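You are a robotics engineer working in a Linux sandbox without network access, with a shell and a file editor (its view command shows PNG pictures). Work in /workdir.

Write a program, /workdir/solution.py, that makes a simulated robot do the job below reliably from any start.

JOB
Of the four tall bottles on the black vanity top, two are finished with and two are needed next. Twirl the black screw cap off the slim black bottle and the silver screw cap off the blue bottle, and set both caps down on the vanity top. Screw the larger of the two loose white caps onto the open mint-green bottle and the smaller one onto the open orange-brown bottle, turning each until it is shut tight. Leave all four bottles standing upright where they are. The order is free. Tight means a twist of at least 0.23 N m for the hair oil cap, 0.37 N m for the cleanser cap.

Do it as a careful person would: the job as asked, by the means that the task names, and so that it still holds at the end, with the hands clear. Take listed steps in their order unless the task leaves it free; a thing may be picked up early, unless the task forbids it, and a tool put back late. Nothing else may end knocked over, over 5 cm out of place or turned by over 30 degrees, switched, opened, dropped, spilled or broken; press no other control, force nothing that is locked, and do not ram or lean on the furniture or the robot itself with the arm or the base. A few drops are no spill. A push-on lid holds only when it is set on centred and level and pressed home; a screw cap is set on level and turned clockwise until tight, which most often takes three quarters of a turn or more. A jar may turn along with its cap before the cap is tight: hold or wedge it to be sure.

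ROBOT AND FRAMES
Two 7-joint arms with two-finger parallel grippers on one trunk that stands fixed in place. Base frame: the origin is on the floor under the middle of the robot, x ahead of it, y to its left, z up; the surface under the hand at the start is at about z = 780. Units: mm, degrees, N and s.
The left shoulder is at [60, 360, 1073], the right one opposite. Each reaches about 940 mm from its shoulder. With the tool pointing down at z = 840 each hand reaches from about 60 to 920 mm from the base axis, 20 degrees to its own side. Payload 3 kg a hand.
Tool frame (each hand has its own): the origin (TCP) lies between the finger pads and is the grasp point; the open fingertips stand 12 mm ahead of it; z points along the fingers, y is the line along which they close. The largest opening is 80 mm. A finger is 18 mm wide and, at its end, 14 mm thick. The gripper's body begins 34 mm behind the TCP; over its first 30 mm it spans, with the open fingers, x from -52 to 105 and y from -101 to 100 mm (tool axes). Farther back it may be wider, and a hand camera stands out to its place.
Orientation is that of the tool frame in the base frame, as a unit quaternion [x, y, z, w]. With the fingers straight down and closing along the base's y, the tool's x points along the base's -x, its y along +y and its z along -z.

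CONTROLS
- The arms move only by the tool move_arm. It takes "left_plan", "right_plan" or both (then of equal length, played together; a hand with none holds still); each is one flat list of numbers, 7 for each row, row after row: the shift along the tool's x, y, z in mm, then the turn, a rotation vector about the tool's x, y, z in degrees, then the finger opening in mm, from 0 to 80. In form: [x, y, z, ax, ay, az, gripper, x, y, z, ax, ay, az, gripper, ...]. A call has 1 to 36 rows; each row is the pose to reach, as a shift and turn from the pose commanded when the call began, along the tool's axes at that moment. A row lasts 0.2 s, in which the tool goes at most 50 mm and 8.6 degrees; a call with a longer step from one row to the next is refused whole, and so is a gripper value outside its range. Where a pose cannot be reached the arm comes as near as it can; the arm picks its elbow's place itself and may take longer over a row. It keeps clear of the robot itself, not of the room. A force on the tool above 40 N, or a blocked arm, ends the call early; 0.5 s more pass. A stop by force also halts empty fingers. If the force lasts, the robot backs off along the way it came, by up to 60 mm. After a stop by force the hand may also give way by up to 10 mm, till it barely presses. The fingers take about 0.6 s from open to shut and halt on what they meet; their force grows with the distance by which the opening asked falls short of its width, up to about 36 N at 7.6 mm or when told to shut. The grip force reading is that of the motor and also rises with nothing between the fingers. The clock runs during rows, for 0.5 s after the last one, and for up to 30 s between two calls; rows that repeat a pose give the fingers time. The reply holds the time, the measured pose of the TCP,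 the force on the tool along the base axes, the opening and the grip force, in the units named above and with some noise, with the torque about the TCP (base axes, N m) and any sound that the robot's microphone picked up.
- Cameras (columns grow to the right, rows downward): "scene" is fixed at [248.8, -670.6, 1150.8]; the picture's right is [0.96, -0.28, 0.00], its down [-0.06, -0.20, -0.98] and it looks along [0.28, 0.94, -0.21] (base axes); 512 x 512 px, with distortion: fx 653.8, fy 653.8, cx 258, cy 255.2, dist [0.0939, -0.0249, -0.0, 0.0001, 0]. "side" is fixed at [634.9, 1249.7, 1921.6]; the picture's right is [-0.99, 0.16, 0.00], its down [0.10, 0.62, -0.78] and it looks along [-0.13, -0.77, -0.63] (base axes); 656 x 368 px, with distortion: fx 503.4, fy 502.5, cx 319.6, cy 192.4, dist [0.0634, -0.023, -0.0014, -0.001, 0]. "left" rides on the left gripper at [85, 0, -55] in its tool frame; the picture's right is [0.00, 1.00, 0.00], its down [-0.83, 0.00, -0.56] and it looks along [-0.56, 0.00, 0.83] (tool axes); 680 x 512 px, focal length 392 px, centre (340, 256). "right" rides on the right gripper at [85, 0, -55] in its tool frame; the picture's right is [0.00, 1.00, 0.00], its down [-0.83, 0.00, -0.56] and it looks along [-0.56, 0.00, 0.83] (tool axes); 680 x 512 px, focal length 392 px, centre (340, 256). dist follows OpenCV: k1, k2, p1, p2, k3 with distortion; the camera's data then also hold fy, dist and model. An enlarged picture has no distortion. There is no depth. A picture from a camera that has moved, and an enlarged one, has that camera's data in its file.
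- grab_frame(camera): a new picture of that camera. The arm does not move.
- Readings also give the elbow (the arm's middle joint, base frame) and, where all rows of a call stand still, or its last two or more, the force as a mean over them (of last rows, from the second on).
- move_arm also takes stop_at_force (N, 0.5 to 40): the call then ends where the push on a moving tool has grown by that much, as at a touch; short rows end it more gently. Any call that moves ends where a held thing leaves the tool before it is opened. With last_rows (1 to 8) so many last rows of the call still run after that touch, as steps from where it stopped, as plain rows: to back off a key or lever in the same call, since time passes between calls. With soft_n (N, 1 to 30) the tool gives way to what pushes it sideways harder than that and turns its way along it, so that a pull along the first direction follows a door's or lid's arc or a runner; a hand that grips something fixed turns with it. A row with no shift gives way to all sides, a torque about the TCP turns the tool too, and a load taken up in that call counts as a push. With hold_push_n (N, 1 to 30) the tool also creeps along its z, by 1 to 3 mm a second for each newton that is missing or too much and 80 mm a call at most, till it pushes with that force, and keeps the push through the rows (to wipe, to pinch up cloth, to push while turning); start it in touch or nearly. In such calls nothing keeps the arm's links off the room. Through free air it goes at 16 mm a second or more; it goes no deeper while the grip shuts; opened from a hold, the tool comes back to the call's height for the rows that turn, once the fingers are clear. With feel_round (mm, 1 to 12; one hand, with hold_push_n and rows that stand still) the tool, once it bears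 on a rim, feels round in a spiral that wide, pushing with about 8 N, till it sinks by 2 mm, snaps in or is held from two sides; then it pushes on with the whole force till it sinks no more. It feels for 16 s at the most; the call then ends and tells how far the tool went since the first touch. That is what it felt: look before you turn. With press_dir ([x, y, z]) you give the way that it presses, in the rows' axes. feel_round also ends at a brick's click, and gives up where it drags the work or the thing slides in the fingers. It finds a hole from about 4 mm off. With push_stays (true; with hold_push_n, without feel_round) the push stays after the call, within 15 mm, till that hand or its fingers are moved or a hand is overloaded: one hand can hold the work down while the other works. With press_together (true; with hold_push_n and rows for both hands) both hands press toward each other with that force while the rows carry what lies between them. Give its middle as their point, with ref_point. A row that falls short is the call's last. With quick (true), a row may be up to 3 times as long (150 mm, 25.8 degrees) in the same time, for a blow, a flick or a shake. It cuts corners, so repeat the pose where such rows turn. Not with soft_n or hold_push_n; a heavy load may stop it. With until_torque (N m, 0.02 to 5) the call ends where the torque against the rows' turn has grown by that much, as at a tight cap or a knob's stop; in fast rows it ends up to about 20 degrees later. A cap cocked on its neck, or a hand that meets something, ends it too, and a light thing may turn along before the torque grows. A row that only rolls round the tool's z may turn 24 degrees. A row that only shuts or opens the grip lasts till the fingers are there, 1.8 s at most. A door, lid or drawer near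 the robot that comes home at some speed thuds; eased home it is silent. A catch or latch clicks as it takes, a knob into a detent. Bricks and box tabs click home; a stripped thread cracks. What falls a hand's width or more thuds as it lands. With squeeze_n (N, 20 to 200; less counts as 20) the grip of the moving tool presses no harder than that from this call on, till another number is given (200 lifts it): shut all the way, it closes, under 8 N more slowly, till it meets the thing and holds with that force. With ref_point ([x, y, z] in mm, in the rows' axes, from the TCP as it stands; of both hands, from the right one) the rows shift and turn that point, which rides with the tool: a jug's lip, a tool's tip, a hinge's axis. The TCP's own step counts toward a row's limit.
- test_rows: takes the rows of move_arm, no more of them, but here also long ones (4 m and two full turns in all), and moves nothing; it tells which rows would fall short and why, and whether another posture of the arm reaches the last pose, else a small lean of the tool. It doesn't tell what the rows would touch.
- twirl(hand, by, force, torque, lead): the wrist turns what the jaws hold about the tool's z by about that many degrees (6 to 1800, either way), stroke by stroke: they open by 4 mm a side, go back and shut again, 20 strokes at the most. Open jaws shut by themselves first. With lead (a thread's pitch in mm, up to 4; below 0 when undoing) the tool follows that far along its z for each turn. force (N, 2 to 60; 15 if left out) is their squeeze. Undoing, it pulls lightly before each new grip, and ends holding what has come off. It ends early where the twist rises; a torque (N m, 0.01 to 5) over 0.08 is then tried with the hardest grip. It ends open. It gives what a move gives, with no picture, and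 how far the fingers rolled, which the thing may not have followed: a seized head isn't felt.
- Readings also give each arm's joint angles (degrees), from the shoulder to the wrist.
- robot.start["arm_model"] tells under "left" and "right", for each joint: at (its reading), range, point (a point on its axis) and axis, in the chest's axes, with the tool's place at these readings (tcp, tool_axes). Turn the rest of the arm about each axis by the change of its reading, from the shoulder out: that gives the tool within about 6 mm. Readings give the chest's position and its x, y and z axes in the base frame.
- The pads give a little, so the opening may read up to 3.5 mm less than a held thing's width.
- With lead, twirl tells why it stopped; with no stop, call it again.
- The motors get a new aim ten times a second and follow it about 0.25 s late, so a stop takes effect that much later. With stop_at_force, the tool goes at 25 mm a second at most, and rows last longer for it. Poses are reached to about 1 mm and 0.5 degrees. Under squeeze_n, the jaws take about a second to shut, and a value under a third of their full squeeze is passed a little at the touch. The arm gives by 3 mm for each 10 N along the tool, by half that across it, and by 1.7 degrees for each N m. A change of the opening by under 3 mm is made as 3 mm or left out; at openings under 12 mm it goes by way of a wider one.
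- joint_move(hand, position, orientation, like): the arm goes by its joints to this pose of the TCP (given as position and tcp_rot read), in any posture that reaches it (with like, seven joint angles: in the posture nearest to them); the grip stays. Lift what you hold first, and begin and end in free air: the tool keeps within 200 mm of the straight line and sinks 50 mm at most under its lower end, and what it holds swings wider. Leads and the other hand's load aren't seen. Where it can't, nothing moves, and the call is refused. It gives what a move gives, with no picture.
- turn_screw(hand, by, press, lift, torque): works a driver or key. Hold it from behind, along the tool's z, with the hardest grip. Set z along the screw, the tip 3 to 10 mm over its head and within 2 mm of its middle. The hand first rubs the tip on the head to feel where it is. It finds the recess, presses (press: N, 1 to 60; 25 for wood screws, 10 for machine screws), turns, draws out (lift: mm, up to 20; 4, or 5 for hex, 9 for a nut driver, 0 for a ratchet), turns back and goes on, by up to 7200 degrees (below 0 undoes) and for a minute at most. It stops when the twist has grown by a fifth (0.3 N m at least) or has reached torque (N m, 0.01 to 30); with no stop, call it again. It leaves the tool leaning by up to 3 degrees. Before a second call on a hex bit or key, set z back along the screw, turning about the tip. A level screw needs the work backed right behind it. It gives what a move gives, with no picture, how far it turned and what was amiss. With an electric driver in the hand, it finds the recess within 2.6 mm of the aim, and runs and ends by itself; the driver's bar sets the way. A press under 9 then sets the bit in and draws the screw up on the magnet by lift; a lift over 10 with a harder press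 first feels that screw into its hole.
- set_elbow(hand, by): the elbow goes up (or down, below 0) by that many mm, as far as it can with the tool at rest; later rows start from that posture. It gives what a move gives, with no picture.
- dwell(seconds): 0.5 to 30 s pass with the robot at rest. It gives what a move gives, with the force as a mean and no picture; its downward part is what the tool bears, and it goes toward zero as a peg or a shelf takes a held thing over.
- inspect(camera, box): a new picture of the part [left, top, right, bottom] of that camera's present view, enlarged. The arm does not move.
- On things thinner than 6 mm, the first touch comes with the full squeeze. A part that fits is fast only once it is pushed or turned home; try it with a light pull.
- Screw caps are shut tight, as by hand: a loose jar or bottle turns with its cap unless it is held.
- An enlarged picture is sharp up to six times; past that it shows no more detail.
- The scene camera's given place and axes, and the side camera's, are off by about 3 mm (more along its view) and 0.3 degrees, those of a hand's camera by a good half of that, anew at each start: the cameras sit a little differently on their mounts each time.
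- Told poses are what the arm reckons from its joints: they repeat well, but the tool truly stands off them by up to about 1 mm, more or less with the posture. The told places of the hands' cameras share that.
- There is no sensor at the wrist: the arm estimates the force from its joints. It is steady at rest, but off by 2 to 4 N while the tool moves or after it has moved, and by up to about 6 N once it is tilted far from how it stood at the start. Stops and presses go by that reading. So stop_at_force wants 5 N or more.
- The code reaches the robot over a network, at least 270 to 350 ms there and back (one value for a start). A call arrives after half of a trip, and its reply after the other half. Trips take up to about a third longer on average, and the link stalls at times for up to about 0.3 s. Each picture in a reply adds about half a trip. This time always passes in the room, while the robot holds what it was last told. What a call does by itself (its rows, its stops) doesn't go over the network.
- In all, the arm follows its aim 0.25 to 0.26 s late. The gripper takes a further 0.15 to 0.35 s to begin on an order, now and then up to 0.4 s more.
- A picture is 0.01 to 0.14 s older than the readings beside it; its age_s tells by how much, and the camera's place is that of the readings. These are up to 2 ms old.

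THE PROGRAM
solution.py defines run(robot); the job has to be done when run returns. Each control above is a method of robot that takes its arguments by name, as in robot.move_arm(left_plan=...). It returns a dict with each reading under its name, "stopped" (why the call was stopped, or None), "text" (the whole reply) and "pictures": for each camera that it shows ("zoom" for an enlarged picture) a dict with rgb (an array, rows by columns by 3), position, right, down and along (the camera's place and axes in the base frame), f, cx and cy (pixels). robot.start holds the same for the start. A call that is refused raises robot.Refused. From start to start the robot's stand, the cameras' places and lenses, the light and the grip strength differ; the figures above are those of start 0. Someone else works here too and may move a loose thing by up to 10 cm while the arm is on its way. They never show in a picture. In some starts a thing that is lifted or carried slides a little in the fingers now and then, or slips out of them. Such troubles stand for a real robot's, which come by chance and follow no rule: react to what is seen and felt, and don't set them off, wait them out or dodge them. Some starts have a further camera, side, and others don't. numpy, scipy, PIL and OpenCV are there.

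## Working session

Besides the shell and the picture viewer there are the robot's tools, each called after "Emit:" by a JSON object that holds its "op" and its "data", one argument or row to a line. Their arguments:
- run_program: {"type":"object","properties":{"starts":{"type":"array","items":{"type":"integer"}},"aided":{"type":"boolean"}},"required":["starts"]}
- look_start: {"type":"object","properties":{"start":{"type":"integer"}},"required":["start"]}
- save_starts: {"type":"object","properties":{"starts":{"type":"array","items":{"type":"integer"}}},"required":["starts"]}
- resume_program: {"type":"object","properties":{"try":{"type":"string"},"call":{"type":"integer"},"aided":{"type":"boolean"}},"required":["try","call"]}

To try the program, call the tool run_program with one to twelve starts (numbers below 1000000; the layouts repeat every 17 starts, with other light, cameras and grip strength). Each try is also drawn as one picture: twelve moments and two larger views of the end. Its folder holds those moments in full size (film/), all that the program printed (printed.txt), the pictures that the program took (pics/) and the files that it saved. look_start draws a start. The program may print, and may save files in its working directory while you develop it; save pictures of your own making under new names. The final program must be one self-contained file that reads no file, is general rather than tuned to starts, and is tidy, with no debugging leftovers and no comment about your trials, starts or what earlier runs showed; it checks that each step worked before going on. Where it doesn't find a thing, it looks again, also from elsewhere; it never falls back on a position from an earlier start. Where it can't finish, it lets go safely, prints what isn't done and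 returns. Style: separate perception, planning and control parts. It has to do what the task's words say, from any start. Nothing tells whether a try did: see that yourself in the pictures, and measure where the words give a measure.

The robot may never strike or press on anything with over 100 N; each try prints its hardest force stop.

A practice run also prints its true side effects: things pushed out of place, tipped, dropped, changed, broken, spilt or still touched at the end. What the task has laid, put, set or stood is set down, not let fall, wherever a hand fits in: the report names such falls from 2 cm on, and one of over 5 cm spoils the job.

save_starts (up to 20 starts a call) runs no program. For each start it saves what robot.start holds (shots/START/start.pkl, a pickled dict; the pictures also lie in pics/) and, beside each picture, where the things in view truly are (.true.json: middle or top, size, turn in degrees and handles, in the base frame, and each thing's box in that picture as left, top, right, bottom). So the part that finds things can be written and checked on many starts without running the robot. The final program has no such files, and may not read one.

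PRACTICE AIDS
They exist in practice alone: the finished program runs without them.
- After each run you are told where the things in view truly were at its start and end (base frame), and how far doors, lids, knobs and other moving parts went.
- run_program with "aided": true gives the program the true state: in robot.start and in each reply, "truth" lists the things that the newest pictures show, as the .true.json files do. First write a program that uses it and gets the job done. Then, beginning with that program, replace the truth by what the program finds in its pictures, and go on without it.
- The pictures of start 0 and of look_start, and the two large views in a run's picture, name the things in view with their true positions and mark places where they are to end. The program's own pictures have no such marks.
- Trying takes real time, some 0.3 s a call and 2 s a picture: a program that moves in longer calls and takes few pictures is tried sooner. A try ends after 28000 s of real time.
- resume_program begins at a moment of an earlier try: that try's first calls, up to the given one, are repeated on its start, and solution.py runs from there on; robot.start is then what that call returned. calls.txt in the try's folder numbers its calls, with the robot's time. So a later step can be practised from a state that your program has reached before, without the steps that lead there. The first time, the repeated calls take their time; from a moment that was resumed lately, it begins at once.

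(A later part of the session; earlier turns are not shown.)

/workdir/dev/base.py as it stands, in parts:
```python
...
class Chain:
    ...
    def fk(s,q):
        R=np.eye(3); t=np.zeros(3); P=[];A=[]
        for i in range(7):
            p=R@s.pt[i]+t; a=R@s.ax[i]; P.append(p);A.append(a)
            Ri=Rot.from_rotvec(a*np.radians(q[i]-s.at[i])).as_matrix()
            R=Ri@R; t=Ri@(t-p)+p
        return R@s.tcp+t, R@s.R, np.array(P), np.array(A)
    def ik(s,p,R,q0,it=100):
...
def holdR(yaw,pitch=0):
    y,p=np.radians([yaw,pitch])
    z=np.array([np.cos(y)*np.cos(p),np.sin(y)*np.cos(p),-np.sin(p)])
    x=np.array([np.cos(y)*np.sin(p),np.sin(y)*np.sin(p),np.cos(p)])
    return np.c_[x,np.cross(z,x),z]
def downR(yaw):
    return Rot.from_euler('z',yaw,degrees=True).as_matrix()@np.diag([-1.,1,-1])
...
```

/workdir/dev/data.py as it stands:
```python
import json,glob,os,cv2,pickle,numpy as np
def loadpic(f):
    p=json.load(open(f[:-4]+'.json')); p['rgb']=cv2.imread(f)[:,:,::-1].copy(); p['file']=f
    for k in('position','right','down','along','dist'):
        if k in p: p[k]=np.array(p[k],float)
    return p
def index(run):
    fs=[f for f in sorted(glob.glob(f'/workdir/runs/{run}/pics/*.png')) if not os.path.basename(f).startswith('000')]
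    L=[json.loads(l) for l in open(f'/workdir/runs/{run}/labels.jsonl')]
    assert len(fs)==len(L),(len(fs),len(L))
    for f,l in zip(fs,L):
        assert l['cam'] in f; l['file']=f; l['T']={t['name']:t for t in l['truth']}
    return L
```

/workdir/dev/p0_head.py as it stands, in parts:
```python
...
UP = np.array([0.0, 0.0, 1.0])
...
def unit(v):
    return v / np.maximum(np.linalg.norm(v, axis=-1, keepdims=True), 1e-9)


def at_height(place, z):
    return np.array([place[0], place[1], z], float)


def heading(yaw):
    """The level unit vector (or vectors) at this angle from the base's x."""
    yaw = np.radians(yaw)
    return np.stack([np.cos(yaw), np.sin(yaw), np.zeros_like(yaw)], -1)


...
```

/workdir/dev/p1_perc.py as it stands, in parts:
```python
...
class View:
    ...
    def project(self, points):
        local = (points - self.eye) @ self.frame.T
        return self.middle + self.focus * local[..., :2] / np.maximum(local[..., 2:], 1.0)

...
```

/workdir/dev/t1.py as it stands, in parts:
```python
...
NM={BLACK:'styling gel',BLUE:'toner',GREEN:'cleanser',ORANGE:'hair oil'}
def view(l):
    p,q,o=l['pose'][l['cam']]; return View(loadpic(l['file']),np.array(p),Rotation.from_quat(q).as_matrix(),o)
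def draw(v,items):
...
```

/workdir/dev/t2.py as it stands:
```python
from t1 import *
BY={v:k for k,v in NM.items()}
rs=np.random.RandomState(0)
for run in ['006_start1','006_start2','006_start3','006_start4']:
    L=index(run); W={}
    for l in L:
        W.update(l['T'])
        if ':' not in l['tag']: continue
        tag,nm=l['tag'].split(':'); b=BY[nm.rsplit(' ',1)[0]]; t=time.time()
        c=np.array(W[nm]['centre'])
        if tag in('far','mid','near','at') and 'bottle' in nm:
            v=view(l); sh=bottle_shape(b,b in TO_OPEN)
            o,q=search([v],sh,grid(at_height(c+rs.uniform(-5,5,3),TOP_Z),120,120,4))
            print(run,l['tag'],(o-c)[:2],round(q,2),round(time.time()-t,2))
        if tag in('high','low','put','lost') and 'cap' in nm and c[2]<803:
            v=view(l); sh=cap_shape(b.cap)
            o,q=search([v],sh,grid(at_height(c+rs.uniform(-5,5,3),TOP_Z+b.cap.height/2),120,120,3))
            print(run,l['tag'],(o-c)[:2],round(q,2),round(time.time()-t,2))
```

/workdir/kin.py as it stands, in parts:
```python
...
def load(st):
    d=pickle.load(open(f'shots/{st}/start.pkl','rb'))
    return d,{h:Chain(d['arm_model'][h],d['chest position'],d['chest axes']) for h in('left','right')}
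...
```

```bash
cd /workdir/dev; python3 t2.py | sed 's/006_start//' | sort -k2,4 -s | paste - - - -
```

```text
2 at:cleanser bottle [-1.5  2.5] 0.91 0.17	1 at:cleanser bottle [-5.  -0.7] 0.96 0.27	3 at:cleanser bottle [0.9 1.1] 0.62 0.3	4 at:cleanser bottle [1.1 0.1] 0.61 0.14
1 at:hair oil bottle [-3.7 -0.6] 0.72 0.14	2 at:hair oil bottle [-0.7  2.1] 0.81 0.24	3 at:hair oil bottle [1.3 0.8] 0.57 0.13	4 at:hair oil bottle [2.3 0.7] 0.55 0.19
1 at:styling gel bottle [ 2.2 -0.8] 0.85 0.24	2 at:styling gel bottle [-0.9  0.2] 0.71 0.27	3 at:styling gel bottle [ 0.6 -0.1] 0.85 0.15	4 at:styling gel bottle [ 3.1 -0.9] 0.78 0.28
1 at:toner bottle [ 2.5 -0.4] 0.74 0.27	3 at:toner bottle [ 0.5 -0.6] 0.77 0.14	4 at:toner bottle [ 3.3 -0.5] 0.87 0.24	2 at:toner bottle [-0.4  0.3] 0.79 0.24
1 far:cleanser bottle [ 0.9 -1.9] 0.87 0.26	4 far:cleanser bottle [0.  0.4] 0.97 0.12	2 far:cleanser bottle [0.4 2.8] 0.87 0.24	3 far:cleanser bottle [0.6 0.7] 0.94 0.28
1 far:hair oil bottle [ 0.8 -1.3] 0.8 0.11	2 far:hair oil bottle [0.6 2.6] 0.95 0.14	3 far:hair oil bottle [0.2 0.6] 0.88 0.24	4 far:hair oil bottle [0.8 1.3] 0.75 0.11
1 far:styling gel bottle [-16.2   1. ] 0.18 0.14	2 far:styling gel bottle [-17.5   2.6] 0.27 0.27	3 far:styling gel bottle [-20.4   2.5] 0.18 0.15	4 far:styling gel bottle [ 3.2 -2.1] 0.65 0.27
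1 far:toner bottle [ 1.1 -0.2] 0.91 0.22	4 far:toner bottle [ 2.5 -1.3] 0.93 0.25	2 far:toner bottle [-1.2  1. ] 0.95 0.25	3 far:toner bottle [0.1 0.4] 0.96 0.14
2 high:cleanser cap [ 0.3 -0.3] 0.96 0.21	3 high:cleanser cap [ 1.  -2.2] 0.99 0.23	1 high:cleanser cap [-0.1  0.4] 0.92 0.13	4 high:cleanser cap [-0.5  0.9] 0.93 0.12
1 high:cleanser cap [0.5 0.3] 0.92 0.22	1 high:hair oil cap [2.7 0.8] 0.54 0.24	2 high:hair oil cap [ 1.5 -0.7] 0.59 0.24	3 high:hair oil cap [ 1.1 -1.6] 1.0 0.25
4 high:hair oil cap [0.3 0.6] 0.67 0.12	1 lost:cleanser cap [0.6 0.4] 0.93 0.22	2 low:cleanser cap [ 0.4 -0.4] 0.62 0.24	3 low:cleanser cap [ 0.3 -1.6] 0.75 0.23
1 low:cleanser cap [-1.3  0.1] 0.58 0.22	1 low:cleanser cap [-1.7  0.2] 0.59 0.14	4 low:cleanser cap [-85.1  -4.8] -0.09 0.12	1 low:hair oil cap [ 46.8 -31.1] 0.27 0.18
2 low:hair oil cap [ 0.3 -0.6] 0.53 0.25	3 low:hair oil cap [ 0.6 -1.1] 0.84 0.27	4 low:hair oil cap [6.6 0.9] 0.58 0.13	3 mid:cleanser bottle [-0.4  1.2] 0.86 0.26
2 mid:cleanser bottle [-1.6  3.3] 0.95 0.27	1 mid:cleanser bottle [-2.5 -1.2] 0.96 0.27	4 mid:cleanser bottle [0.2 0.3] 0.67 0.15	1 mid:hair oil bottle [-1.4 -1. ] 0.89 0.12
2 mid:hair oil bottle [0.2 2.5] 0.94 0.15	3 mid:hair oil bottle [0.9 0.9] 0.91 0.16	4 mid:hair oil bottle [1.9 1.1] 0.87 0.13	1 mid:styling gel bottle [ 2.2 -1.1] 0.88 0.13
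2 mid:styling gel bottle [-0.2  0.2] 0.92 0.26	3 mid:styling gel bottle [1.1 0.3] 0.94 0.14	4 mid:styling gel bottle [ 3.8 -1.4] 0.89 0.27	1 mid:toner bottle [ 2.  -0.6] 0.89 0.2
3 mid:toner bottle [ 0.3 -0.2] 0.89 0.13	4 mid:toner bottle [ 2.8 -0.5] 0.87 0.25	2 mid:toner bottle [-0.3  0.2] 0.9 0.25	2 near:cleanser bottle [-1.  3.] 0.95 0.17
1 near:cleanser bottle [-3.  -1.1] 0.89 0.24	3 near:cleanser bottle [0.7 1. ] 0.75 0.24	4 near:cleanser bottle [1.2 0.2] 0.73 0.14	1 near:hair oil bottle [-2.7 -0.7] 0.77 0.12
2 near:hair oil bottle [0.1 2.1] 0.9 0.21	3 near:hair oil bottle [1.4 1. ] 0.86 0.13	4 near:hair oil bottle [2.2 1. ] 0.68 0.12	1 near:styling gel bottle [ 2.7 -1. ] 0.97 0.18
2 near:styling gel bottle [-0.5  0.1] 0.96 0.29	3 near:styling gel bottle [1.1 0.2] 0.97 0.16	4 near:styling gel bottle [ 3.6 -1.2] 0.94 0.29	1 near:toner bottle [ 2.6 -0.5] 0.95 0.21
3 near:toner bottle [ 0.6 -0.3] 0.93 0.13	4 near:toner bottle [ 3.  -0.5] 0.91 0.27	2 near:toner bottle [0.1 0.3] 0.94 0.26	1 put:styling gel cap [-1.9  2. ] 1.0 0.13
2 put:styling gel cap [-1.8 -1.2] 0.86 0.21	3 put:styling gel cap [ 1.7 -1.8] 0.95 0.11	4 put:styling gel cap [ 1.8 -1.7] 0.99 0.22	2 put:toner cap [105.6 119.4] 0.45 0.22
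1 put:toner cap [87.4 -5.3] 0.75 0.16	3 put:toner cap [90.3 -9.7] 0.75 0.11	4 put:toner cap [92.8  5.3] 0.76 0.21	
```

```bash
cd /workdir/dev; cat > t3.py <<'E'
from t1 import *
BY={v:k for k,v in NM.items()}
ims=[]
for want in ['put:toner cap','put:styling gel cap','far:styling gel bottle','low:hair oil cap','high:hair oil cap','at:hair oil cap','lifted:toner cap']:
  row=[]
  for run in ['006_start1','006_start2','006_start3','006_start4']:
    L=index(run); W={}
    for l in L:
        W.update(l['T'])
        if l['tag']!=want: continue
        nm=want.split(':')[1]; v=view(l); c=np.array(W[nm]['centre']); px=v.project(c)
        d=(c-v.eye)@v.frame[2]; r=int((90 if 'bottle' in nm else 40)*v.focus/d)
        im=cv2.getRectSubPix(loadpic(l['file'])['rgb'],(2*r,2*r),tuple(px))
        row.append(cv2.resize(im,(220,220),interpolation=cv2.INTER_CUBIC)[:,:,::-1]); break
  ims.append(np.vstack(row))
cv2.imwrite('../v/a.png',np.hstack(ims))
E
python3 t3.py
```

```text
(no output)
```

View /workdir/v/a.png

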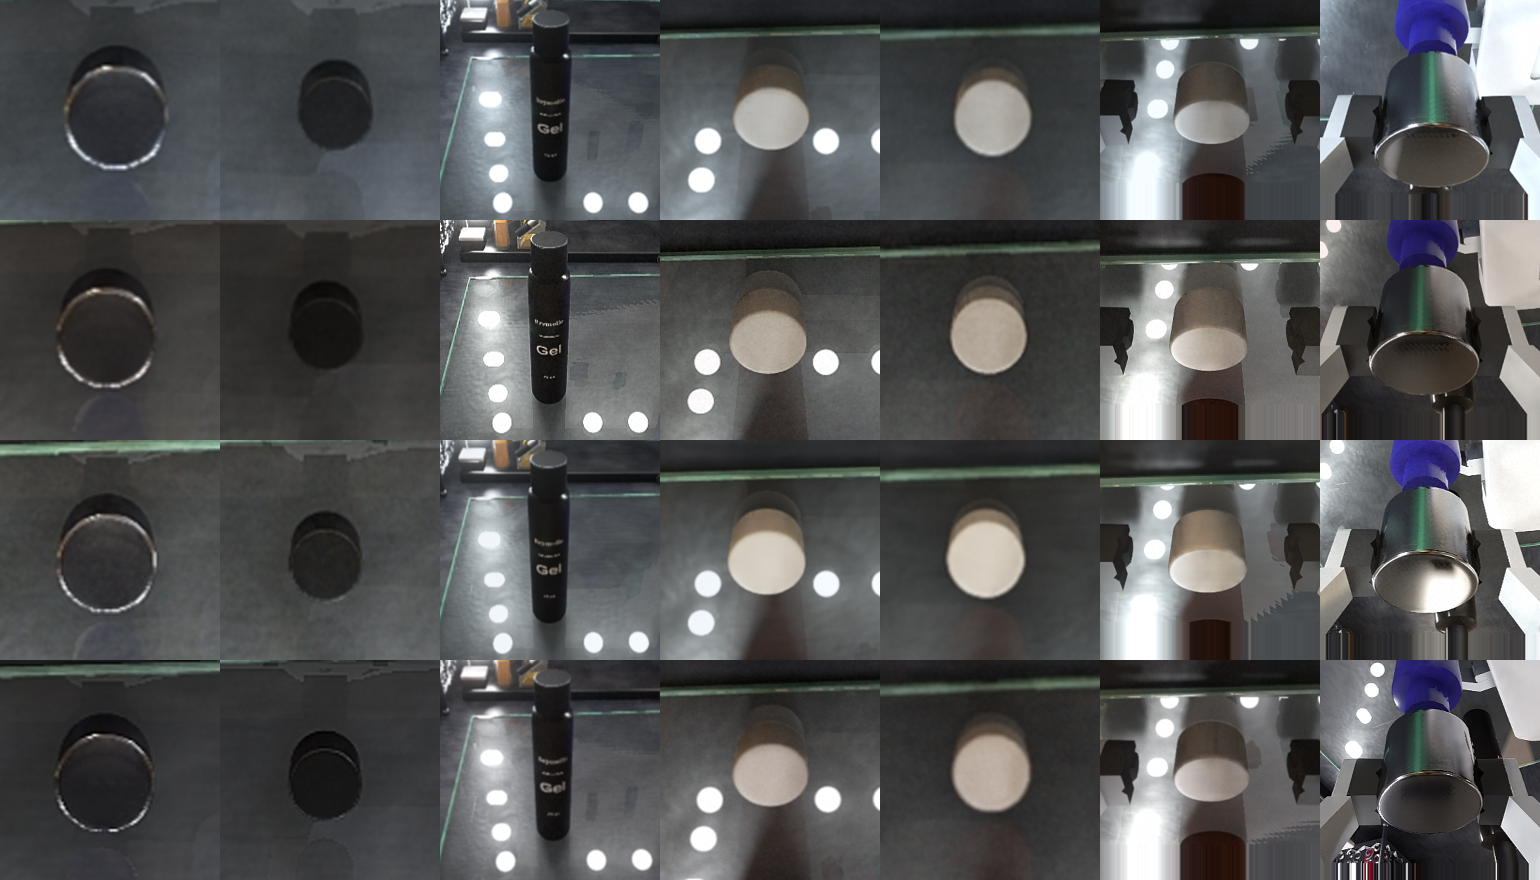

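```bash
cd /workdir/dev; cp p1_perc.py p1_old.py; cat > p1_perc.py <<'E'
# -------------------------------------------------------------- perception

@dataclass(frozen=True)
class Part:
    """A cylinder of a thing, from low to high along the thing's axis; a disc where the two are equal.

    The cue tells its edge from the ground: a colour, or "plain" for an edge that may be light or dark.
    """
    cue: str
    radius: float
    low: float
    high: float
    low_rim: bool = True
    high_rim: bool = True


def cap_shape(cap, middle=0.0):
    """A cap with its middle at this height, its closed face toward the axis' end."""
    low, high = middle - cap.height / 2, middle + cap.height / 2
    return [Part("plain", cap.radius, low, high),
            Part("white" if cap.colour == "white" else "plain", cap.radius, high, high)]


def head_shape(bottle, capped):
    """The cap on a bottle, or its bare neck, about the bottle's foot."""
    if capped:
        return cap_shape(bottle.cap, bottle.cap_rim + bottle.cap.height / 2)
    return [Part("plain", bottle.neck_radius, bottle.neck_foot + 2, bottle.height, low_rim=False),
            Part("plain", bottle.neck_radius, bottle.height, bottle.height)]


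def body_shape(bottle):
    return [Part(bottle.colour, bottle.radius, 1, bottle.shoulder - 3, high_rim=False)]


def bottle_shape(bottle, capped):
    """A bottle about its foot."""
    return body_shape(bottle) + head_shape(bottle, capped)[:1]


class View:
    """A hand camera's picture, with what the hand's own fingers hide left out."""

    def __init__(self, picture, tcp, axes, opening, mount):
        self.rgb = cv2.GaussianBlur(np.asarray(picture["rgb"], np.float32), (0, 0), 0.8)
        self.told_eye = np.asarray(picture["position"], float)
        self.told_frame = np.array([picture["right"], picture["down"], picture["along"]], float)
        self.focus = float(picture["f"])
        self.middle = np.array([picture["cx"], picture["cy"]]) - 0.5
        self.tcp, self.axes = tcp, axes
        self.remount(mount)
        self.maps = {}
        self.open = np.zeros(self.rgb.shape[:2], np.uint8)
        self.open[2:-2, 2:-2] = 1
        inner = opening / 2
        for side in (-1, 1):
            tip = [(x, side * (inner + y), z) for x in (-11, 11) for y in (-1, 15) for z in (-12, 13)]
            stem = [(x, side * (inner + y), z) for x in (-12, 12) for y, z in ((5, -8), (16, -8), (5, -45), (30, -45))]
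            for corners in (tip, stem):
                self.hide(tcp + np.array(corners) @ axes.T)

    def remount(self, mount):
        """Correct the camera's told pose by a shift and a turn (six values, tool axes)."""
        self.mount = np.array(mount, float)
        self.eye = self.told_eye + self.axes @ self.mount[:3]
        self.frame = Rotation.from_rotvec(self.axes @ self.mount[3:], degrees=True).apply(self.told_frame)

    def hide(self, corners):
        """Leave out the convex body with these corners."""
        pixels = np.clip(self.project(corners), -5000, 5000)
        cv2.fillConvexPoly(self.open, cv2.convexHull(np.round(pixels).astype(np.int32)), 0)

    def hide_upright(self, foot, radius, height):
        ring = foot + radius * heading(np.arange(0, 360, 30))
        self.hide(np.vstack([ring, ring + height * UP]))

    def project(self, points):
        local = (points - self.eye) @ self.frame.T
        return self.middle + self.focus * local[..., :2] / np.maximum(local[..., 2:], 1.0)

    def scale(self, points):
        """Pixels to the mm at these points."""
        return self.focus / np.maximum((points - self.eye) @ self.frame[2], 30)

    def likeness(self, cue):
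        """A map that falls by 1 or more across the edge of a thing with this cue."""
        if cue not in self.maps:
            red, green, blue = cv2.split(self.rgb)
            if cue == "green":
                value = np.clip((green - np.maximum(red, blue)) / (green + 20), 0, 0.22) / 0.11
            elif cue == "blue":
                value = np.clip((blue - np.maximum(red, green)) / (blue + 20), 0, 0.5) / 0.22
            elif cue == "orange":
                value = np.clip((red - np.maximum(green, blue)) / (red + 20), 0.1, 0.55) / 0.2
            elif cue == "white":
                value = np.log(self.rgb.min(2) + 15) / 0.3
            elif cue == "black":
                value = -np.log(self.rgb.max(2) + 10) / 0.3
            else:
                value = np.log(self.rgb.mean(2) + 15) / 0.2
            self.maps[cue] = value.astype(np.float32)
        return self.maps[cue]

    def grain(self, blur):
        """Two maps of how clearly the edges round each pixel run one way: cosine and sine of twice their angle."""
        if blur not in self.maps:
            bright = self.likeness("plain")
            dx, dy = (cv2.Sobel(bright, cv2.CV_32F, *order, scale=0.125) for order in ((1, 0), (0, 1)))
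            xx, yy, xy = (cv2.GaussianBlur(a, (0, 0), blur) for a in (dx * dx, dy * dy, dx * dy))
            total = xx + yy + np.median(xx + yy) + 0.004
            self.maps[blur] = (xx - yy) / total, 2 * xy / total
        return self.maps[blur]

    @staticmethod
    def read(image, pixels, blend=cv2.INTER_LINEAR):
        flat = pixels.reshape(-1, 2).astype(np.float32)
        padded = np.vstack([flat, np.zeros((-len(flat) % 1024, 2), np.float32)]).reshape(-1, 1024, 2)
        return cv2.remap(image, padded, None, blend).ravel()[:len(flat)].reshape(pixels.shape[:-1])

    def shows(self, pixels):
        return self.read(self.open, pixels, cv2.INTER_NEAREST) > 0

    def drop(self, cue, inside, outside):
        """How far the likeness falls from inside to outside."""
        likeness = self.likeness(cue)
        fall = self.read(likeness, inside) - self.read(likeness, outside)
        return np.abs(fall) if cue == "plain" else fall

    def support(self, cue, pixels, normals, reach):
        """How well (up to 1) the picture bears out an edge at each pixel, give or take reach pixels."""
        if cue != "plain":
            return np.clip(self.drop(cue, pixels - reach * normals, pixels + reach * normals), -0.5, 1)
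        cosine, sine = self.grain(int(np.clip(round(0.5 * np.median(reach)), 1, 4)))
        x, y = normals[..., 0], normals[..., 1]
        return self.read(cosine, pixels) * (x * x - y * y) + self.read(sine, pixels) * 2 * x * y


def outline(view, part, origins, axis, spacing):
    """Pixels on a cylinder's outline and their outward normals, for each origin: two arrays (n, k, 2)."""
    origins = np.atleast_2d(origins)[:, None]
    to_eye = view.eye - origins
    along = (to_eye @ axis)[..., None]
    across = to_eye - along * axis
    front = unit(across + 1e-6)
    side = np.cross(axis, front)
    graze = np.arccos(np.minimum(part.radius / np.maximum(np.linalg.norm(across, axis=-1, keepdims=True), 1e-6), 1))

    def spread(length):
        count = max(2, int(round(length / spacing)))
        return ((np.arange(count) + 0.5) / count)[None, :, None]

    points, tangents = [], []
    if part.high > part.low:
        heights = part.low + (part.high - part.low) * spread(part.high - part.low)
        for sign in (-1, 1):
            points.append(origins + part.radius * (np.cos(graze) * front + sign * np.sin(graze) * side) + heights * axis)
            tangents.append(np.broadcast_to(axis, points[-1].shape))
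    for shown, height, face_seen in ((part.low_rim, part.low, along < part.low),
                                     (part.high_rim, part.high, along > part.high)):
        if shown:
            share = 2 * spread(np.pi * part.radius) - 1
            angle = np.where(face_seen, np.pi + (np.pi - graze) * share, graze * share)
            points.append(origins + part.radius * (np.cos(angle) * front + np.sin(angle) * side) + height * axis)
            tangents.append(np.cos(angle) * side - np.sin(angle) * front)
    points, tangents = np.concatenate(points, 1), np.concatenate(tangents, 1)
    pixels = view.project(points)
    normals = unit(view.project(points + 0.1 * tangents) - pixels)[..., ::-1] * [1, -1]
    outward = pixels - view.project(origins + (part.low + part.high) / 2 * axis)
    return pixels, normals * np.sign((normals * outward).sum(-1, keepdims=True))


def match(views, shape, origins, axis, slack):
    """For each origin, the share of the shape's outline that the views show as an edge, within slack mm."""
    total, weight = np.zeros(len(origins)), np.zeros(len(origins))
    for view in views:
        supports, seen = [], []
        for part in shape:
            pixels, normals = outline(view, part, origins, axis, 0.45 * part.radius)
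            reach = np.maximum(slack * view.scale(origins + (part.low + part.high) / 2 * axis), 2)[:, None, None]
            supports.append(view.support(part.cue, pixels, normals, reach))
            seen.append(view.shows(pixels - reach * normals) & view.shows(pixels + reach * normals))
        supports, seen = np.concatenate(supports, 1), np.concatenate(seen, 1)
        share = seen.mean(1)
        trust = np.clip((share - 0.3) / 0.5, 0, 1)
        total += trust * (supports * seen).mean(1) / np.maximum(share, 0.01)
        weight += trust
    return total / np.maximum(weight, 0.6)


def edge_offsets(view, part, pixels, normals, reach):
    """Where the nearest clear edge lies along each normal (pixels), and how clear it is (0 to 1)."""
    steps = np.arange(-reach, reach + 0.01, 0.5)
    line = pixels[:, None] + steps[None, :, None] * normals[:, None]
    fall = view.drop(part.cue, line - 1.5 * normals[:, None], line + 1.5 * normals[:, None])
    best = np.argmax(np.sqrt(np.maximum(fall, 0)) * np.exp(-0.5 * (steps / reach) ** 2), 1)
    near = np.abs(steps - steps[best, None]) <= 2
    peak = fall[np.arange(len(fall)), best]
    mass = np.maximum(fall - 0.5 * peak[:, None], 0) * near
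    return (mass @ steps) / np.maximum(mass.sum(1), 1e-6), np.clip(peak / 0.6, 0, 1)


def fit(views, shape, pose_of, values, slack, doubt=5.0):
    """Adjust the values until the shape at pose_of(values) = (origin, axis) lies on the views' edges.

    The doubt is how far each value may well be off at first.
    """
    first = np.array(values, float)
    values = first.copy()
    stiffness = np.diag(2 / np.broadcast_to(doubt, first.shape) ** 2)

    def trace(trial):
        origin, axis = pose_of(trial)
        return [outline(view, part, origin, axis, 0.1 * part.radius) for view, part in pairs]

    pairs = [(view, part) for view in views for part in shape]
    for width in slack * np.array([1, 1, 0.6, 0.4, 0.25, 0.25]):
        moved = [trace(values + 0.05 * step) for step in np.eye(len(values))]
        origin, axis = pose_of(values)
        normal_matrix, pull = stiffness.copy(), stiffness @ (first - values)
        for index, ((pixels,), (normals,)) in enumerate(trace(values)):
            view, part = pairs[index]
            seen = view.shows(pixels - 3 * normals) & view.shows(pixels + 3 * normals)
            if seen.sum() < 8:
                continue
            reach = np.ceil(max(2.5, width * view.scale(origin + part.high * axis)))
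            offset, clear = edge_offsets(view, part, pixels[seen], normals[seen], reach)
            slopes = np.stack([((m[index][0][0] - pixels) * normals).sum(1)[seen] / 0.05 for m in moved])
            weighted = slopes * clear / (1 + (offset / (0.4 * reach)) ** 2)
            normal_matrix += weighted @ slopes.T
            pull += weighted @ offset
        values += np.linalg.solve(normal_matrix, pull)
    return values


def quality(views, shape, origin, axis=UP):
    return float(match(views, shape, origin[None], axis, 2.0)[0])


def grid(middle, half_x, half_y, step):
    xs, ys = np.meshgrid(np.arange(-half_x, half_x + 0.1, step), np.arange(-half_y, half_y + 0.1, step))
    return np.stack([xs.ravel(), ys.ravel(), np.zeros(xs.size)], 1) + middle


def search(views, shape, origins, axis=UP):
    """The best place for the shape at or near one of these origins: (origin, quality)."""
    scores = np.concatenate([match(views, shape, chunk, axis, 3.5)
                             for chunk in np.array_split(origins, len(origins) // 3000 + 1)])
    found = []
    for _ in range(5):
        peak = origins[np.argmax(scores)]
        scores[np.linalg.norm(origins - peak, axis=1) < 7] = -1
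        close = grid(peak, 4, 4, 1.0)
        fine = match(views, shape, close, axis, 1.5)
        found.append((fine.max(), close[np.argmax(fine)]))
    best = max(found, key=lambda item: item[0])[1]
    origin = at_height(fit(views, shape, lambda v: (at_height(v, best[2]), axis), best[:2], 2.0), best[2])
    return origin, quality(views, shape, origin, axis)


E
sed -i 's/as_matrix(),o)/as_matrix(),o,np.zeros(6))/' t1.py
python3 t1.py | paste - - - - - - - | sed 's/006_start. //g'; python3 t2.py | sed 's/006_start//' | sort -k2,4 -s | paste - - - -
```

```text
black bottle [3.1 0.8] 0.77	blue bottle [ 0.6 -0.2] 0.79	green bottle [-1.1 -0.3] 0.95	orange bottle [1.7 0.2] 0.6	large white cap [-1.6  0.3] 0.96	small white cap [0.1 2.2] 0.96	13.351605892181396
black bottle [-0.7 -1.5] 0.79	blue bottle [-0.9 -1.3] 0.88	green bottle [-1.5  0.2] 0.97	orange bottle [ 0.1 -0.2] 0.74	large white cap [-0.3 -0.6] 0.98	small white cap [-0.3  0.1] 0.97	9.106839656829834
black bottle [ 2.5 -1. ] 0.78	blue bottle [ 2.2 -1.3] 0.85	green bottle [ 3.1 -1.3] 0.88	orange bottle [ 2.7 -2.3] 0.64	large white cap [ 2.2 -1.2] 0.97	small white cap [ 1.7 -2.1] 0.98	10.730226993560791
black bottle [-1.5 -2.9] 0.84	blue bottle [-2.  0.] 0.83	green bottle [-2.2  0.7] 0.92	orange bottle [-1.1  1.9] 0.58	large white cap [-0.4  0.3] 0.94	small white cap [-1.   0.8] 0.88	6.101375579833984
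2 at:cleanser bottle [-1.6  2.5] 0.78 0.35	1 at:cleanser bottle [-5.3 -0.8] 0.8 0.41	3 at:cleanser bottle [0.8 1.1] 0.75 0.35	4 at:cleanser bottle [1.  0.1] 0.73 0.35
1 at:hair oil bottle [-5.1 -0.7] 0.53 0.32	2 at:hair oil bottle [-0.8  2.2] 0.7 0.31	3 at:hair oil bottle [1.2 0.8] 0.66 0.36	4 at:hair oil bottle [2.  0.6] 0.75 0.35
1 at:styling gel bottle [ 1.8 -0.7] 0.77 0.43	2 at:styling gel bottle [-1.2  0.3] 0.76 0.41	3 at:styling gel bottle [ 0.2 -0. ] 0.64 0.52	4 at:styling gel bottle [ 2.4 -1.1] 0.73 0.4
1 at:toner bottle [ 2.  -0.3] 0.86 0.38	3 at:toner bottle [ 0.6 -0.6] 0.87 0.34	4 at:toner bottle [ 2.3 -0.7] 0.81 0.38	2 at:toner bottle [-0.5  0.2] 0.87 0.39
3 far:cleanser bottle [-0.4  0.8] 0.96 0.32	1 far:cleanser bottle [-0.7 -1.7] 0.94 0.37	2 far:cleanser bottle [-1.   2.9] 0.96 0.37	4 far:cleanser bottle [0.2 0.4] 0.95 0.36
1 far:hair oil bottle [ 0.7 -1.4] 0.85 0.35	2 far:hair oil bottle [0.3 2.5] 0.91 0.33	3 far:hair oil bottle [1.  0.5] 0.83 0.33	4 far:hair oil bottle [1.7 1.4] 0.78 0.3
1 far:styling gel bottle [ 2.8 -0.5] 0.79 0.42	2 far:styling gel bottle [0.6 0.6] 0.75 0.46	3 far:styling gel bottle [1.8 0.6] 0.8 0.38	4 far:styling gel bottle [ 4.5 -1.9] 0.78 0.42
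1 far:toner bottle [ 1.  -0.2] 0.87 0.34	4 far:toner bottle [ 2.7 -1.3] 0.86 0.39	2 far:toner bottle [-1.1  1. ] 0.85 0.33	3 far:toner bottle [0.1 0.4] 0.84 0.34
2 high:cleanser cap [ 0.4 -0.3] 0.98 0.48	3 high:cleanser cap [ 1.1 -2.2] 0.98 0.41	1 high:cleanser cap [-0.1  0.4] 0.98 0.52	4 high:cleanser cap [-0.5  0.9] 0.96 0.46
1 high:cleanser cap [0.5 0.2] 0.97 0.5	1 high:hair oil cap [0.8 0.9] 0.96 0.43	2 high:hair oil cap [-0.  -0.5] 0.97 0.44	3 high:hair oil cap [ 1.  -1.6] 0.98 0.42
4 high:hair oil cap [-1.1  0.5] 0.97 0.44	1 lost:cleanser cap [0.6 0.4] 0.98 0.44	2 low:cleanser cap [ 0.5 -0.5] 0.82 0.51	3 low:cleanser cap [ 0.4 -1.7] 0.89 0.51
1 low:cleanser cap [-1.1  0.2] 0.82 0.27	1 low:cleanser cap [-1.3  0.3] 0.81 0.52	4 low:cleanser cap [-1.7  0.7] 0.81 0.5	1 low:hair oil cap [-1.1  0.6] 0.77 0.52
2 low:hair oil cap [ 0.3 -0.6] 0.78 0.52	3 low:hair oil cap [ 0.5 -1.1] 0.92 0.52	4 low:hair oil cap [-2.7  0.1] 0.73 0.49	3 mid:cleanser bottle [-0.4  1.1] 0.89 0.28
2 mid:cleanser bottle [-1.7  3.2] 0.93 0.39	1 mid:cleanser bottle [-2.5 -1.1] 0.91 0.37	4 mid:cleanser bottle [0.2 0.3] 0.88 0.39	1 mid:hair oil bottle [-1.6 -1. ] 0.84 0.38
2 mid:hair oil bottle [0.1 2.5] 0.91 0.37	3 mid:hair oil bottle [1.  0.9] 0.86 0.38	4 mid:hair oil bottle [2.  1.1] 0.84 0.37	1 mid:styling gel bottle [ 2.1 -1. ] 0.75 0.46
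2 mid:styling gel bottle [-0.3  0.2] 0.79 0.45	3 mid:styling gel bottle [1.  0.3] 0.78 0.49	4 mid:styling gel bottle [ 3.6 -1.4] 0.76 0.47	1 mid:toner bottle [ 1.7 -0.5] 0.87 0.37
3 mid:toner bottle [ 0.3 -0.2] 0.88 0.44	4 mid:toner bottle [ 2.6 -0.5] 0.85 0.39	2 mid:toner bottle [-0.2  0.2] 0.89 0.41	2 near:cleanser bottle [-1.1  3. ] 0.91 0.39
1 near:cleanser bottle [-3.3 -1.1] 0.94 0.37	3 near:cleanser bottle [0.6 1. ] 0.88 0.42	4 near:cleanser bottle [1.2 0.1] 0.86 0.38	1 near:hair oil bottle [-2.8 -0.8] 0.75 0.4
2 near:hair oil bottle [0.  2.1] 0.9 0.35	3 near:hair oil bottle [1.4 1. ] 0.81 0.37	4 near:hair oil bottle [2.1 0.9] 0.64 0.33	1 near:styling gel bottle [ 2.5 -0.9] 0.85 0.43
2 near:styling gel bottle [-0.9  0.2] 0.81 0.34	3 near:styling gel bottle [1.  0.2] 0.86 0.44	4 near:styling gel bottle [ 3.5 -1.2] 0.85 0.43	1 near:toner bottle [ 2.3 -0.4] 0.9 0.41
3 near:toner bottle [ 0.6 -0.3] 0.93 0.31	4 near:toner bottle [ 2.6 -0.6] 0.89 0.4	2 near:toner bottle [0.1 0.4] 0.92 0.37	1 put:styling gel cap [-2.3  2. ] 0.91 0.38
2 put:styling gel cap [-2.4 -1.1] 0.89 0.38	3 put:styling gel cap [ 1.2 -1.8] 0.9 0.39	4 put:styling gel cap [ 1.3 -1.7] 0.94 0.37	3 put:toner cap [ 1.1 -0.6] 0.75 0.45
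4 put:toner cap [ 1.3 -2.4] 0.76 0.39	2 put:toner cap [-0.9 -1.3] 0.76 0.3	1 put:toner cap [-1.6  2.8] 0.77 0.39	
```

```bash
cd /workdir/dev; cat > k1.py <<'E'
from base import *
import pickle
s=pickle.load(open('../shots/0/start.pkl','rb'))
for h,sg in(('left',1),('right',-1)):
    c=Chain(s['arm_model'][h],s['chest position'],s['chest axes']); print(h,c.rng.tolist())
    q=np.array(s[h+'_joint angles']); p,R,P,A=c.fk(q); print(P.round(),p)
    corners=np.array([(x,y,z) for x in(-52,105) for y in(-101,101) for z in(-34,-110)]+[(0,55,12),(0,-55,12)])
    for home in ([520,300,1130],):
      q0=c.ik(np.array(home)*[1,sg,1.],downR(0),[6,-15,8,130,2,66,12]); print('home',q0)
      for rp,yw in (([590,300,1130],0),([560,300,1130],0),([520,260,1100],0),([560,260,1150],0),([600,330,1150],0),([450,60,1090],0)):
        q1=c.ik(np.array(rp)*[1,sg,1.],holdR(yw*sg),[50,10,10,140,-118,72,-22])
        if q1 is None: print(rp,'none'); continue
        F=[c.fk(q0+(q1-q0)*t) for t in np.linspace(0,1,21)]
        pts=np.vstack([f[0]+corners@f[1].T for f in F])
        print(rp,q1.round(),'min',pts.min(0).round(),'max',pts.max(0).round(),'elbow',F[-1][2][3].round())
E
python3 k1.py; grep -n -A3 "jgo\|q1" ../runs/006_start1/printed.txt | cut -c1-260 | head -20; grep -E "^   left" ../runs/006_start1/printed.txt | sed -E 's/ z .* q / q /' | head -24
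```

```text
left [[-164.0, 164.0], [-99.0, 99.0], [-164.0, 164.0], [6.0, 174.0], [-164.0, 164.0], [-33.0, 179.0], [-209.0, 119.0]]
[[  60.  360. 1073.]
 [  60.  360. 1073.]
 [ -74.  374. 1359.]
 [  -2.  353. 1393.]
 [ 372.  264. 1316.]
 [ 372.  264. 1316.]
 [ 458.  245. 1209.]] [ 458.13  244.8  1108.78]
home [  3.21 -16.75   3.84 127.97   1.19  68.75   6.44]
[590, 300, 1130] none
[560, 300, 1130] none
[520, 260, 1100] [  28.  -28.  -13.  161. -157.   49.  -22.] min [ 358.  159. 1042.] max [ 620.  480. 1311.] elbow [   2.  412. 1390.]
[560, 260, 1150] [  29.  -26.  -15.  152. -156.   41.  -25.] min [ 378.  157. 1080.] max [ 640.  480. 1347.] elbow [  14.  409. 1392.]
[600, 330, 1150] none
[450, 60, 1090] [  47.  -15.    7.  154. -119.   66.  -34.] min [ 334.  -41. 1013.] max [ 602.  412. 1272.] elbow [  50.  356. 1399.]
right [[-164.0, 164.0], [-99.0, 99.0], [-164.0, 164.0], [6.0, 174.0], [-164.0, 164.0], [-33.0, 179.0], [-209.0, 119.0]]
[[  60. -360. 1073.]
 [  60. -360. 1073.]
 [  36. -368. 1388.]
 [ 111. -336. 1395.]
 [ 469. -184. 1338.]
 [ 469. -184. 1338.]
 [ 550. -150. 1231.]] [ 550.37 -149.95 1131.1 ]
home [  3.2  -16.78   3.84 127.99   1.18  68.75   6.45]
[590, 300, 1130] none
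[560, 300, 1130] none
[520, 260, 1100] [  28.  -28.  -13.  162. -157.   49.  -22.] min [ 358. -480. 1042.] max [ 619. -159. 1311.] elbow [   2. -412. 1390.]
[560, 260, 1150] [  29.  -26.  -15.  152. -156.   41.  -25.] min [ 378. -480. 1080.] max [ 640. -157. 1346.] elbow [  14. -410. 1392.]
[600, 330, 1150] none
[450, 60, 1090] [  47.  -15.    7.  154. -118.   66.  -34.] min [ 333. -412. 1013.] max [ 602.   41. 1272.] elbow [  50. -356. 1399.]
7:q1 [  45.73  -16.92    5.74  155.64 -124.66   62.1   -31.66]
8-[[470.0, 149.0, 1130.0], [469.0, 170.0, 1110.0], [472.0, 186.0, 1099.0], [478.0, 194.0, 1095.0], [484.0, 193.0, 1095.0], [490.0, 181.0, 1098.0], [491.0, 161.0, 1100.0], [486.0, 132.0, 1101.0], [473.0, 97.0, 1098.0], [450.0, 60.0, 1090.0]]
9-# 6 move_arm {} stopped: None pics [] t 12.1
10-   left [490.0, 151.4, 1100.7] z [ 0.84  0.45 -0.29] x [-0.08  0.65  0.76] F [0.2, 0.2, -2.6] T [-0.1, -0.05, 0.09] o 79.9 0.0 q [ 17. -19.  25. 148. -84.  58. -16.]
--
145:q1 [  3.7  -16.75   3.39 128.02   1.04  68.71   2.02]
146-[[449.0, 60.0, 1089.0], [481.0, 107.0, 1103.0], [503.0, 154.0, 1110.0], [514.0, 199.0, 1112.0], [518.0, 237.0, 1110.0], [517.0, 266.0, 1107.0], [514.0, 286.0, 1105.0], [512.0, 297.0, 1106.0], [513.0, 300.0, 1114.0], [520.0, 300.0, 1130.0]]
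147-# 101 move_arm {} stopped: None pics [] t 226.9
148-   left [512.2, 289.9, 1104.3] z [ 0.21  0.54 -0.82] x [-0.76  0.62  0.21] F [-0.2, -2.0, -0.8] T [-0.07, 0.13, 0.06] o 79.9 0.1 q [ 12. -17.   8. 136. -36.  65.  -6.]
--
151:q1 [  47.69  -13.37    7.88  152.74 -112.78   69.72  -35.89]
152-[[520.0, -301.0, 1130.0], [507.0, -296.0, 1108.0], [500.0, -291.0, 1094.0], [497.0, -281.0, 1086.0], [498.0, -265.0, 1084.0], [500.0, -241.0, 1085.0], [499.0, -206.0, 1088.0], [493.0, -163.0, 1091.0], [477.0, -114.0, 1092.0], [450.0, -60.0, 1090.0]]
153-# 103 move_arm {} stopped: None pics [] t 234.1
154-   right [498.3, -192.8, 1088.5] z [ 0.71 -0.61 -0.34] x [-0.1  -0.57  0.82] F [-2.5, 0.1, -2.0] T [-0.15, -0.51, 0.05] o 59.9 0.1 q [  7. -17.  32. 146. -74.  63. -24.]
   left [469.3, 149.9, 1129.8] q [ 16. -18.  10. 129.   3.  69.  25.]
   left [490.0, 151.4, 1100.7] q [ 17. -19.  25. 148. -84.  58. -16.]
   left [450.1, 59.5, 1090.4] q [  19.  -20.   32.  155. -123.   55.  -28.]
   left [479.9, 95.1, 1030.1] q [  15.  -10.   30.  156. -134.   63.  -18.]
   left [479.8, 95.4, 1030.1] q [  15.  -10.   30.  157. -134.   63.  -18.]
   left [433.7, -132.6, 990.4] q [  31.   25.   39.  128. -121.   88.  -35.]
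   left [493.8, -137.9, 859.9] q [  34.   46.   30.  116. -133.   92.  -30.]
   left [559.0, -141.8, 859.3] q [  32.   49.   27.  108. -137.   85.  -32.]
   left [604.7, -146.1, 860.0] q [  31.   52.   25.  101. -140.   80.  -34.]
   left [604.7, -145.9, 860.4] q [  31.   52.   25.  101. -140.   80.  -34.]
   left [604.7, -145.9, 860.3] q [  31.   52.   25.  101. -140.   80.  -34.]
   left [495.2, -137.2, 860.4] q [  35.   46.   29.  116. -133.   91.  -30.]
   left [455.4, -133.4, 990.6] q [  31.   25.   37.  126. -122.   85.  -36.]
   left [480.1, -34.5, 1029.8] q [  23.    7.   35.  140. -124.   73.  -30.]
   left [424.0, -262.3, 974.6] q [  44.   44.   36.  103. -122.   92.  -46.]
   left [485.3, -268.2, 845.7] q [  45.   62.   30.   88. -132.   90.  -41.]
   left [549.1, -272.8, 844.3] q [  44.   66.   27.   79. -134.   82.  -44.]
   left [593.8, -275.9, 845.2] q [  42.   70.   27.   70. -136.   77.  -46.]
   left [593.6, -276.1, 845.7] q [  42.   70.   27.   70. -136.   77.  -46.]
   left [593.6, -276.2, 845.5] q [  42.   70.   26.   70. -136.   77.  -46.]
   left [484.7, -267.2, 846.3] q [  46.   61.   29.   89. -131.   89.  -41.]
   left [443.9, -263.7, 975.5] q [  43.   44.   35.  101. -124.   90.  -46.]
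   left [449.3, 60.8, 1089.1] q [  21.  -19.   30.  155. -123.   56.  -28.]
   left [512.2, 289.9, 1104.3] q [ 12. -17.   8. 136. -36.  65.  -6.]
```

```bash
cd /workdir/dev; cat > k2.py <<'E'
from base import *
import pickle
s=pickle.load(open('../shots/0/start.pkl','rb'))
h='left'
c=Chain(s['arm_model'][h],s['chest position'],s['chest axes'])
corners=np.array([(x,y,z) for x in(-52,105) for y in(-101,101) for z in(-34,-110)]+[(0,55,12),(0,-55,12)])
def path(q,W,n=12):
    pts=[];Q=[]
    for p1,R1 in W:
        p0,R0=c.fk(q)[:2]; rv=Rot.from_matrix(R1@R0.T).as_rotvec()
        for t in np.arange(1,n+1)/n:
            p,R=p0+(np.array(p1)-p0)*t,Rot.from_rotvec(rv*t).as_matrix()@R0
            q=c.ik(p,R,q)
            if q is None: print('  fail',p); return
            pts.append(p+corners@R.T); Q.append(q)
        print('  ',p1,q.round())
    pts=np.vstack(pts); print('   min',pts.min(0).round(),'max',pts.max(0).round(),np.min(Q,0).round(),np.max(Q,0).round())
for rp,yw in (([500,320,1130],35),([520,320,1130],45),([540,320,1130],30)):
    print(rp,yw)
    q0=c.ik(np.array(rp,float),downR(0),[6,-15,8,130,2,66,12])
    mid=Rot.from_rotvec(np.array([1,0,-1])/2**.5*90,degrees=True).as_matrix()@downR(0)
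    mid=Rot.from_euler('z',yw/2,degrees=True).as_matrix()@mid
    print(mid[:,2],mid[:,0])
    for tgt in ([380,26,990],[480,-276,975],[380,130,990]):
        path(q0,[(rp,mid),(rp,holdR(yw)),([430,min(tgt[1]+235,220),1080],holdR(10)),(tgt,holdR(0)),(np.add(tgt,[60,0,-130]),holdR(0))])
E
python3 k2.py
```

```text
[500, 320, 1130] 35
[ 0.26  0.82 -0.5 ] [-0.69  0.52  0.5 ]
   [500, 320, 1130] [  5. -18.  20. 138. -55.  77.  -7.]
   [500, 320, 1130] [   5.  -30.   19.  160. -108.   59.  -41.]
   [430, 220, 1080] [  16.  -39.   23.  172. -120.   51.  -28.]
   [380, 26, 990] [  23.    1.   47.  155. -109.   83.  -23.]
   [440  26 860] [  25.   34.   34.  144. -129.  100.  -16.]
   min [270. -75. 808.] max [ 596.  427. 1309.] [   3.  -39.    4.  130. -129.   51.  -41.] [ 25.  34.  47. 172.  -4. 100.   4.]
   [500, 320, 1130] [  5. -18.  20. 138. -55.  77.  -7.]
   [500, 320, 1130] [   5.  -30.   19.  160. -108.   59.  -41.]
   [430, -41, 1080] [  21.    4.   48.  136. -101.   85.  -41.]
   [480, -276, 975] [  41.   51.   39.   92. -126.   93.  -51.]
   [ 540 -276  845] [  43.   69.   32.   76. -134.   88.  -47.]
   min [ 304. -377.  793.] max [ 596.  427. 1309.] [   3.  -30.    4.   76. -134.   59.  -51.] [ 43.  69.  48. 160.  -4.  95.   4.]
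   [500, 320, 1130] [  5. -18.  20. 138. -55.  77.  -7.]
   [500, 320, 1130] [   5.  -30.   19.  160. -108.   59.  -41.]
   [430, 220, 1080] [  16.  -39.   23.  172. -120.   51.  -28.]
   [380, 130, 990] [  22.  -16.   40.  170. -114.   71.  -15.]
   [440 130 860] [  17.   27.   31.  158. -136.  101.   -9.]
   min [270.  29. 808.] max [ 596.  427. 1309.] [   3.  -39.    4.  130. -136.   51.  -41.] [ 22.  27.  41. 172.  -4. 101.   4.]
[520, 320, 1130] 45
[ 0.19  0.84 -0.5 ] [-0.73  0.46  0.5 ]
   [520, 320, 1130] [  6. -12.  19. 132. -55.  83.  -4.]
   [520, 320, 1130] [  7. -21.  19. 153. -99.  71. -44.]
   [430, 220, 1080] [  18.  -38.   21.  172. -120.   53.  -29.]
   [380, 26, 990] [  26.    1.   43.  155. -109.   82.  -23.]
   [440  26 860] [  27.   33.   32.  144. -128.   99.  -15.]
   min [270. -75. 808.] max [ 619.  426. 1309.] [   2.  -38.    4.  125. -128.   53.  -44.] [ 27.  33.  43. 172.  -4.  99.   4.]
   [520, 320, 1130] [  6. -12.  19. 132. -55.  83.  -4.]
   [520, 320, 1130] [  7. -21.  19. 153. -99.  71. -44.]
   [430, -41, 1080] [  25.    4.   43.  136. -101.   84.  -40.]
   [480, -276, 975] [  42.   50.   36.   92. -125.   92.  -50.]
   [ 540 -276  845] [  45.   68.   30.   76. -132.   87.  -46.]
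   min [ 304. -377.  793.] max [ 619.  426. 1309.] [   2.  -21.    4.   76. -132.   70.  -50.] [ 45.  68.  44. 154.  -4.  94.   4.]
   [520, 320, 1130] [  6. -12.  19. 132. -55.  83.  -4.]
   [520, 320, 1130] [  7. -21.  19. 153. -99.  71. -44.]
   [430, 220, 1080] [  18.  -38.   21.  172. -120.   53.  -29.]
   [380, 130, 990] [  25.  -15.   37.  170. -115.   72.  -16.]
   [440 130 860] [  20.   26.   28.  158. -135.   99.   -8.]
   min [270.  29. 808.] max [ 619.  426. 1309.] [   2.  -38.    4.  125. -135.   53.  -44.] [ 25.  26.  37. 172.  -4.  99.   4.]
[540, 320, 1130] 30
[ 0.3   0.81 -0.5 ] [-0.67  0.55  0.5 ]
   [540, 320, 1130] [  6. -12.  17. 133. -59.  75.  -7.]
   [540, 320, 1130] [   3.  -24.   15.  155. -119.   56.  -37.]
   [430, 220, 1080] [  16.  -38.   23.  172. -120.   52.  -28.]
   [380, 26, 990] [  23.    1.   46.  155. -109.   83.  -23.]
   [440  26 860] [  25.   34.   34.  144. -128.  100.  -16.]
   min [270. -75. 808.] max [ 636.  428. 1309.] [   2.  -38.    4.  123. -128.   52.  -37.] [ 25.  34.  46. 172.  -4. 100.   4.]
   [540, 320, 1130] [  6. -12.  17. 133. -59.  75.  -7.]
   [540, 320, 1130] [   3.  -24.   15.  155. -119.   56.  -37.]
   [430, -41, 1080] [  23.    4.   45.  136. -101.   84.  -40.]
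   [480, -276, 975] [  42.   50.   37.   92. -125.   92.  -51.]
   [ 540 -276  845] [  44.   69.   31.   76. -133.   88.  -47.]
   min [ 304. -377.  793.] max [ 636.  428. 1309.] [   2.  -24.    4.   76. -133.   56.  -51.] [ 44.  69.  45. 156.  -4.  95.   4.]
   [540, 320, 1130] [  6. -12.  17. 133. -59.  75.  -7.]
   [540, 320, 1130] [   3.  -24.   15.  155. -119.   56.  -37.]
   [430, 220, 1080] [  16.  -38.   23.  172. -120.   52.  -28.]
   [380, 130, 990] [  23.  -16.   40.  170. -114.   71.  -16.]
   [440 130 860] [  18.   27.   31.  158. -135.  100.   -9.]
   min [270.  29. 808.] max [ 636.  428. 1309.] [   2.  -38.    4.  123. -135.   52.  -37.] [ 23.  27.  40. 172.  -4. 100.   4.]
```

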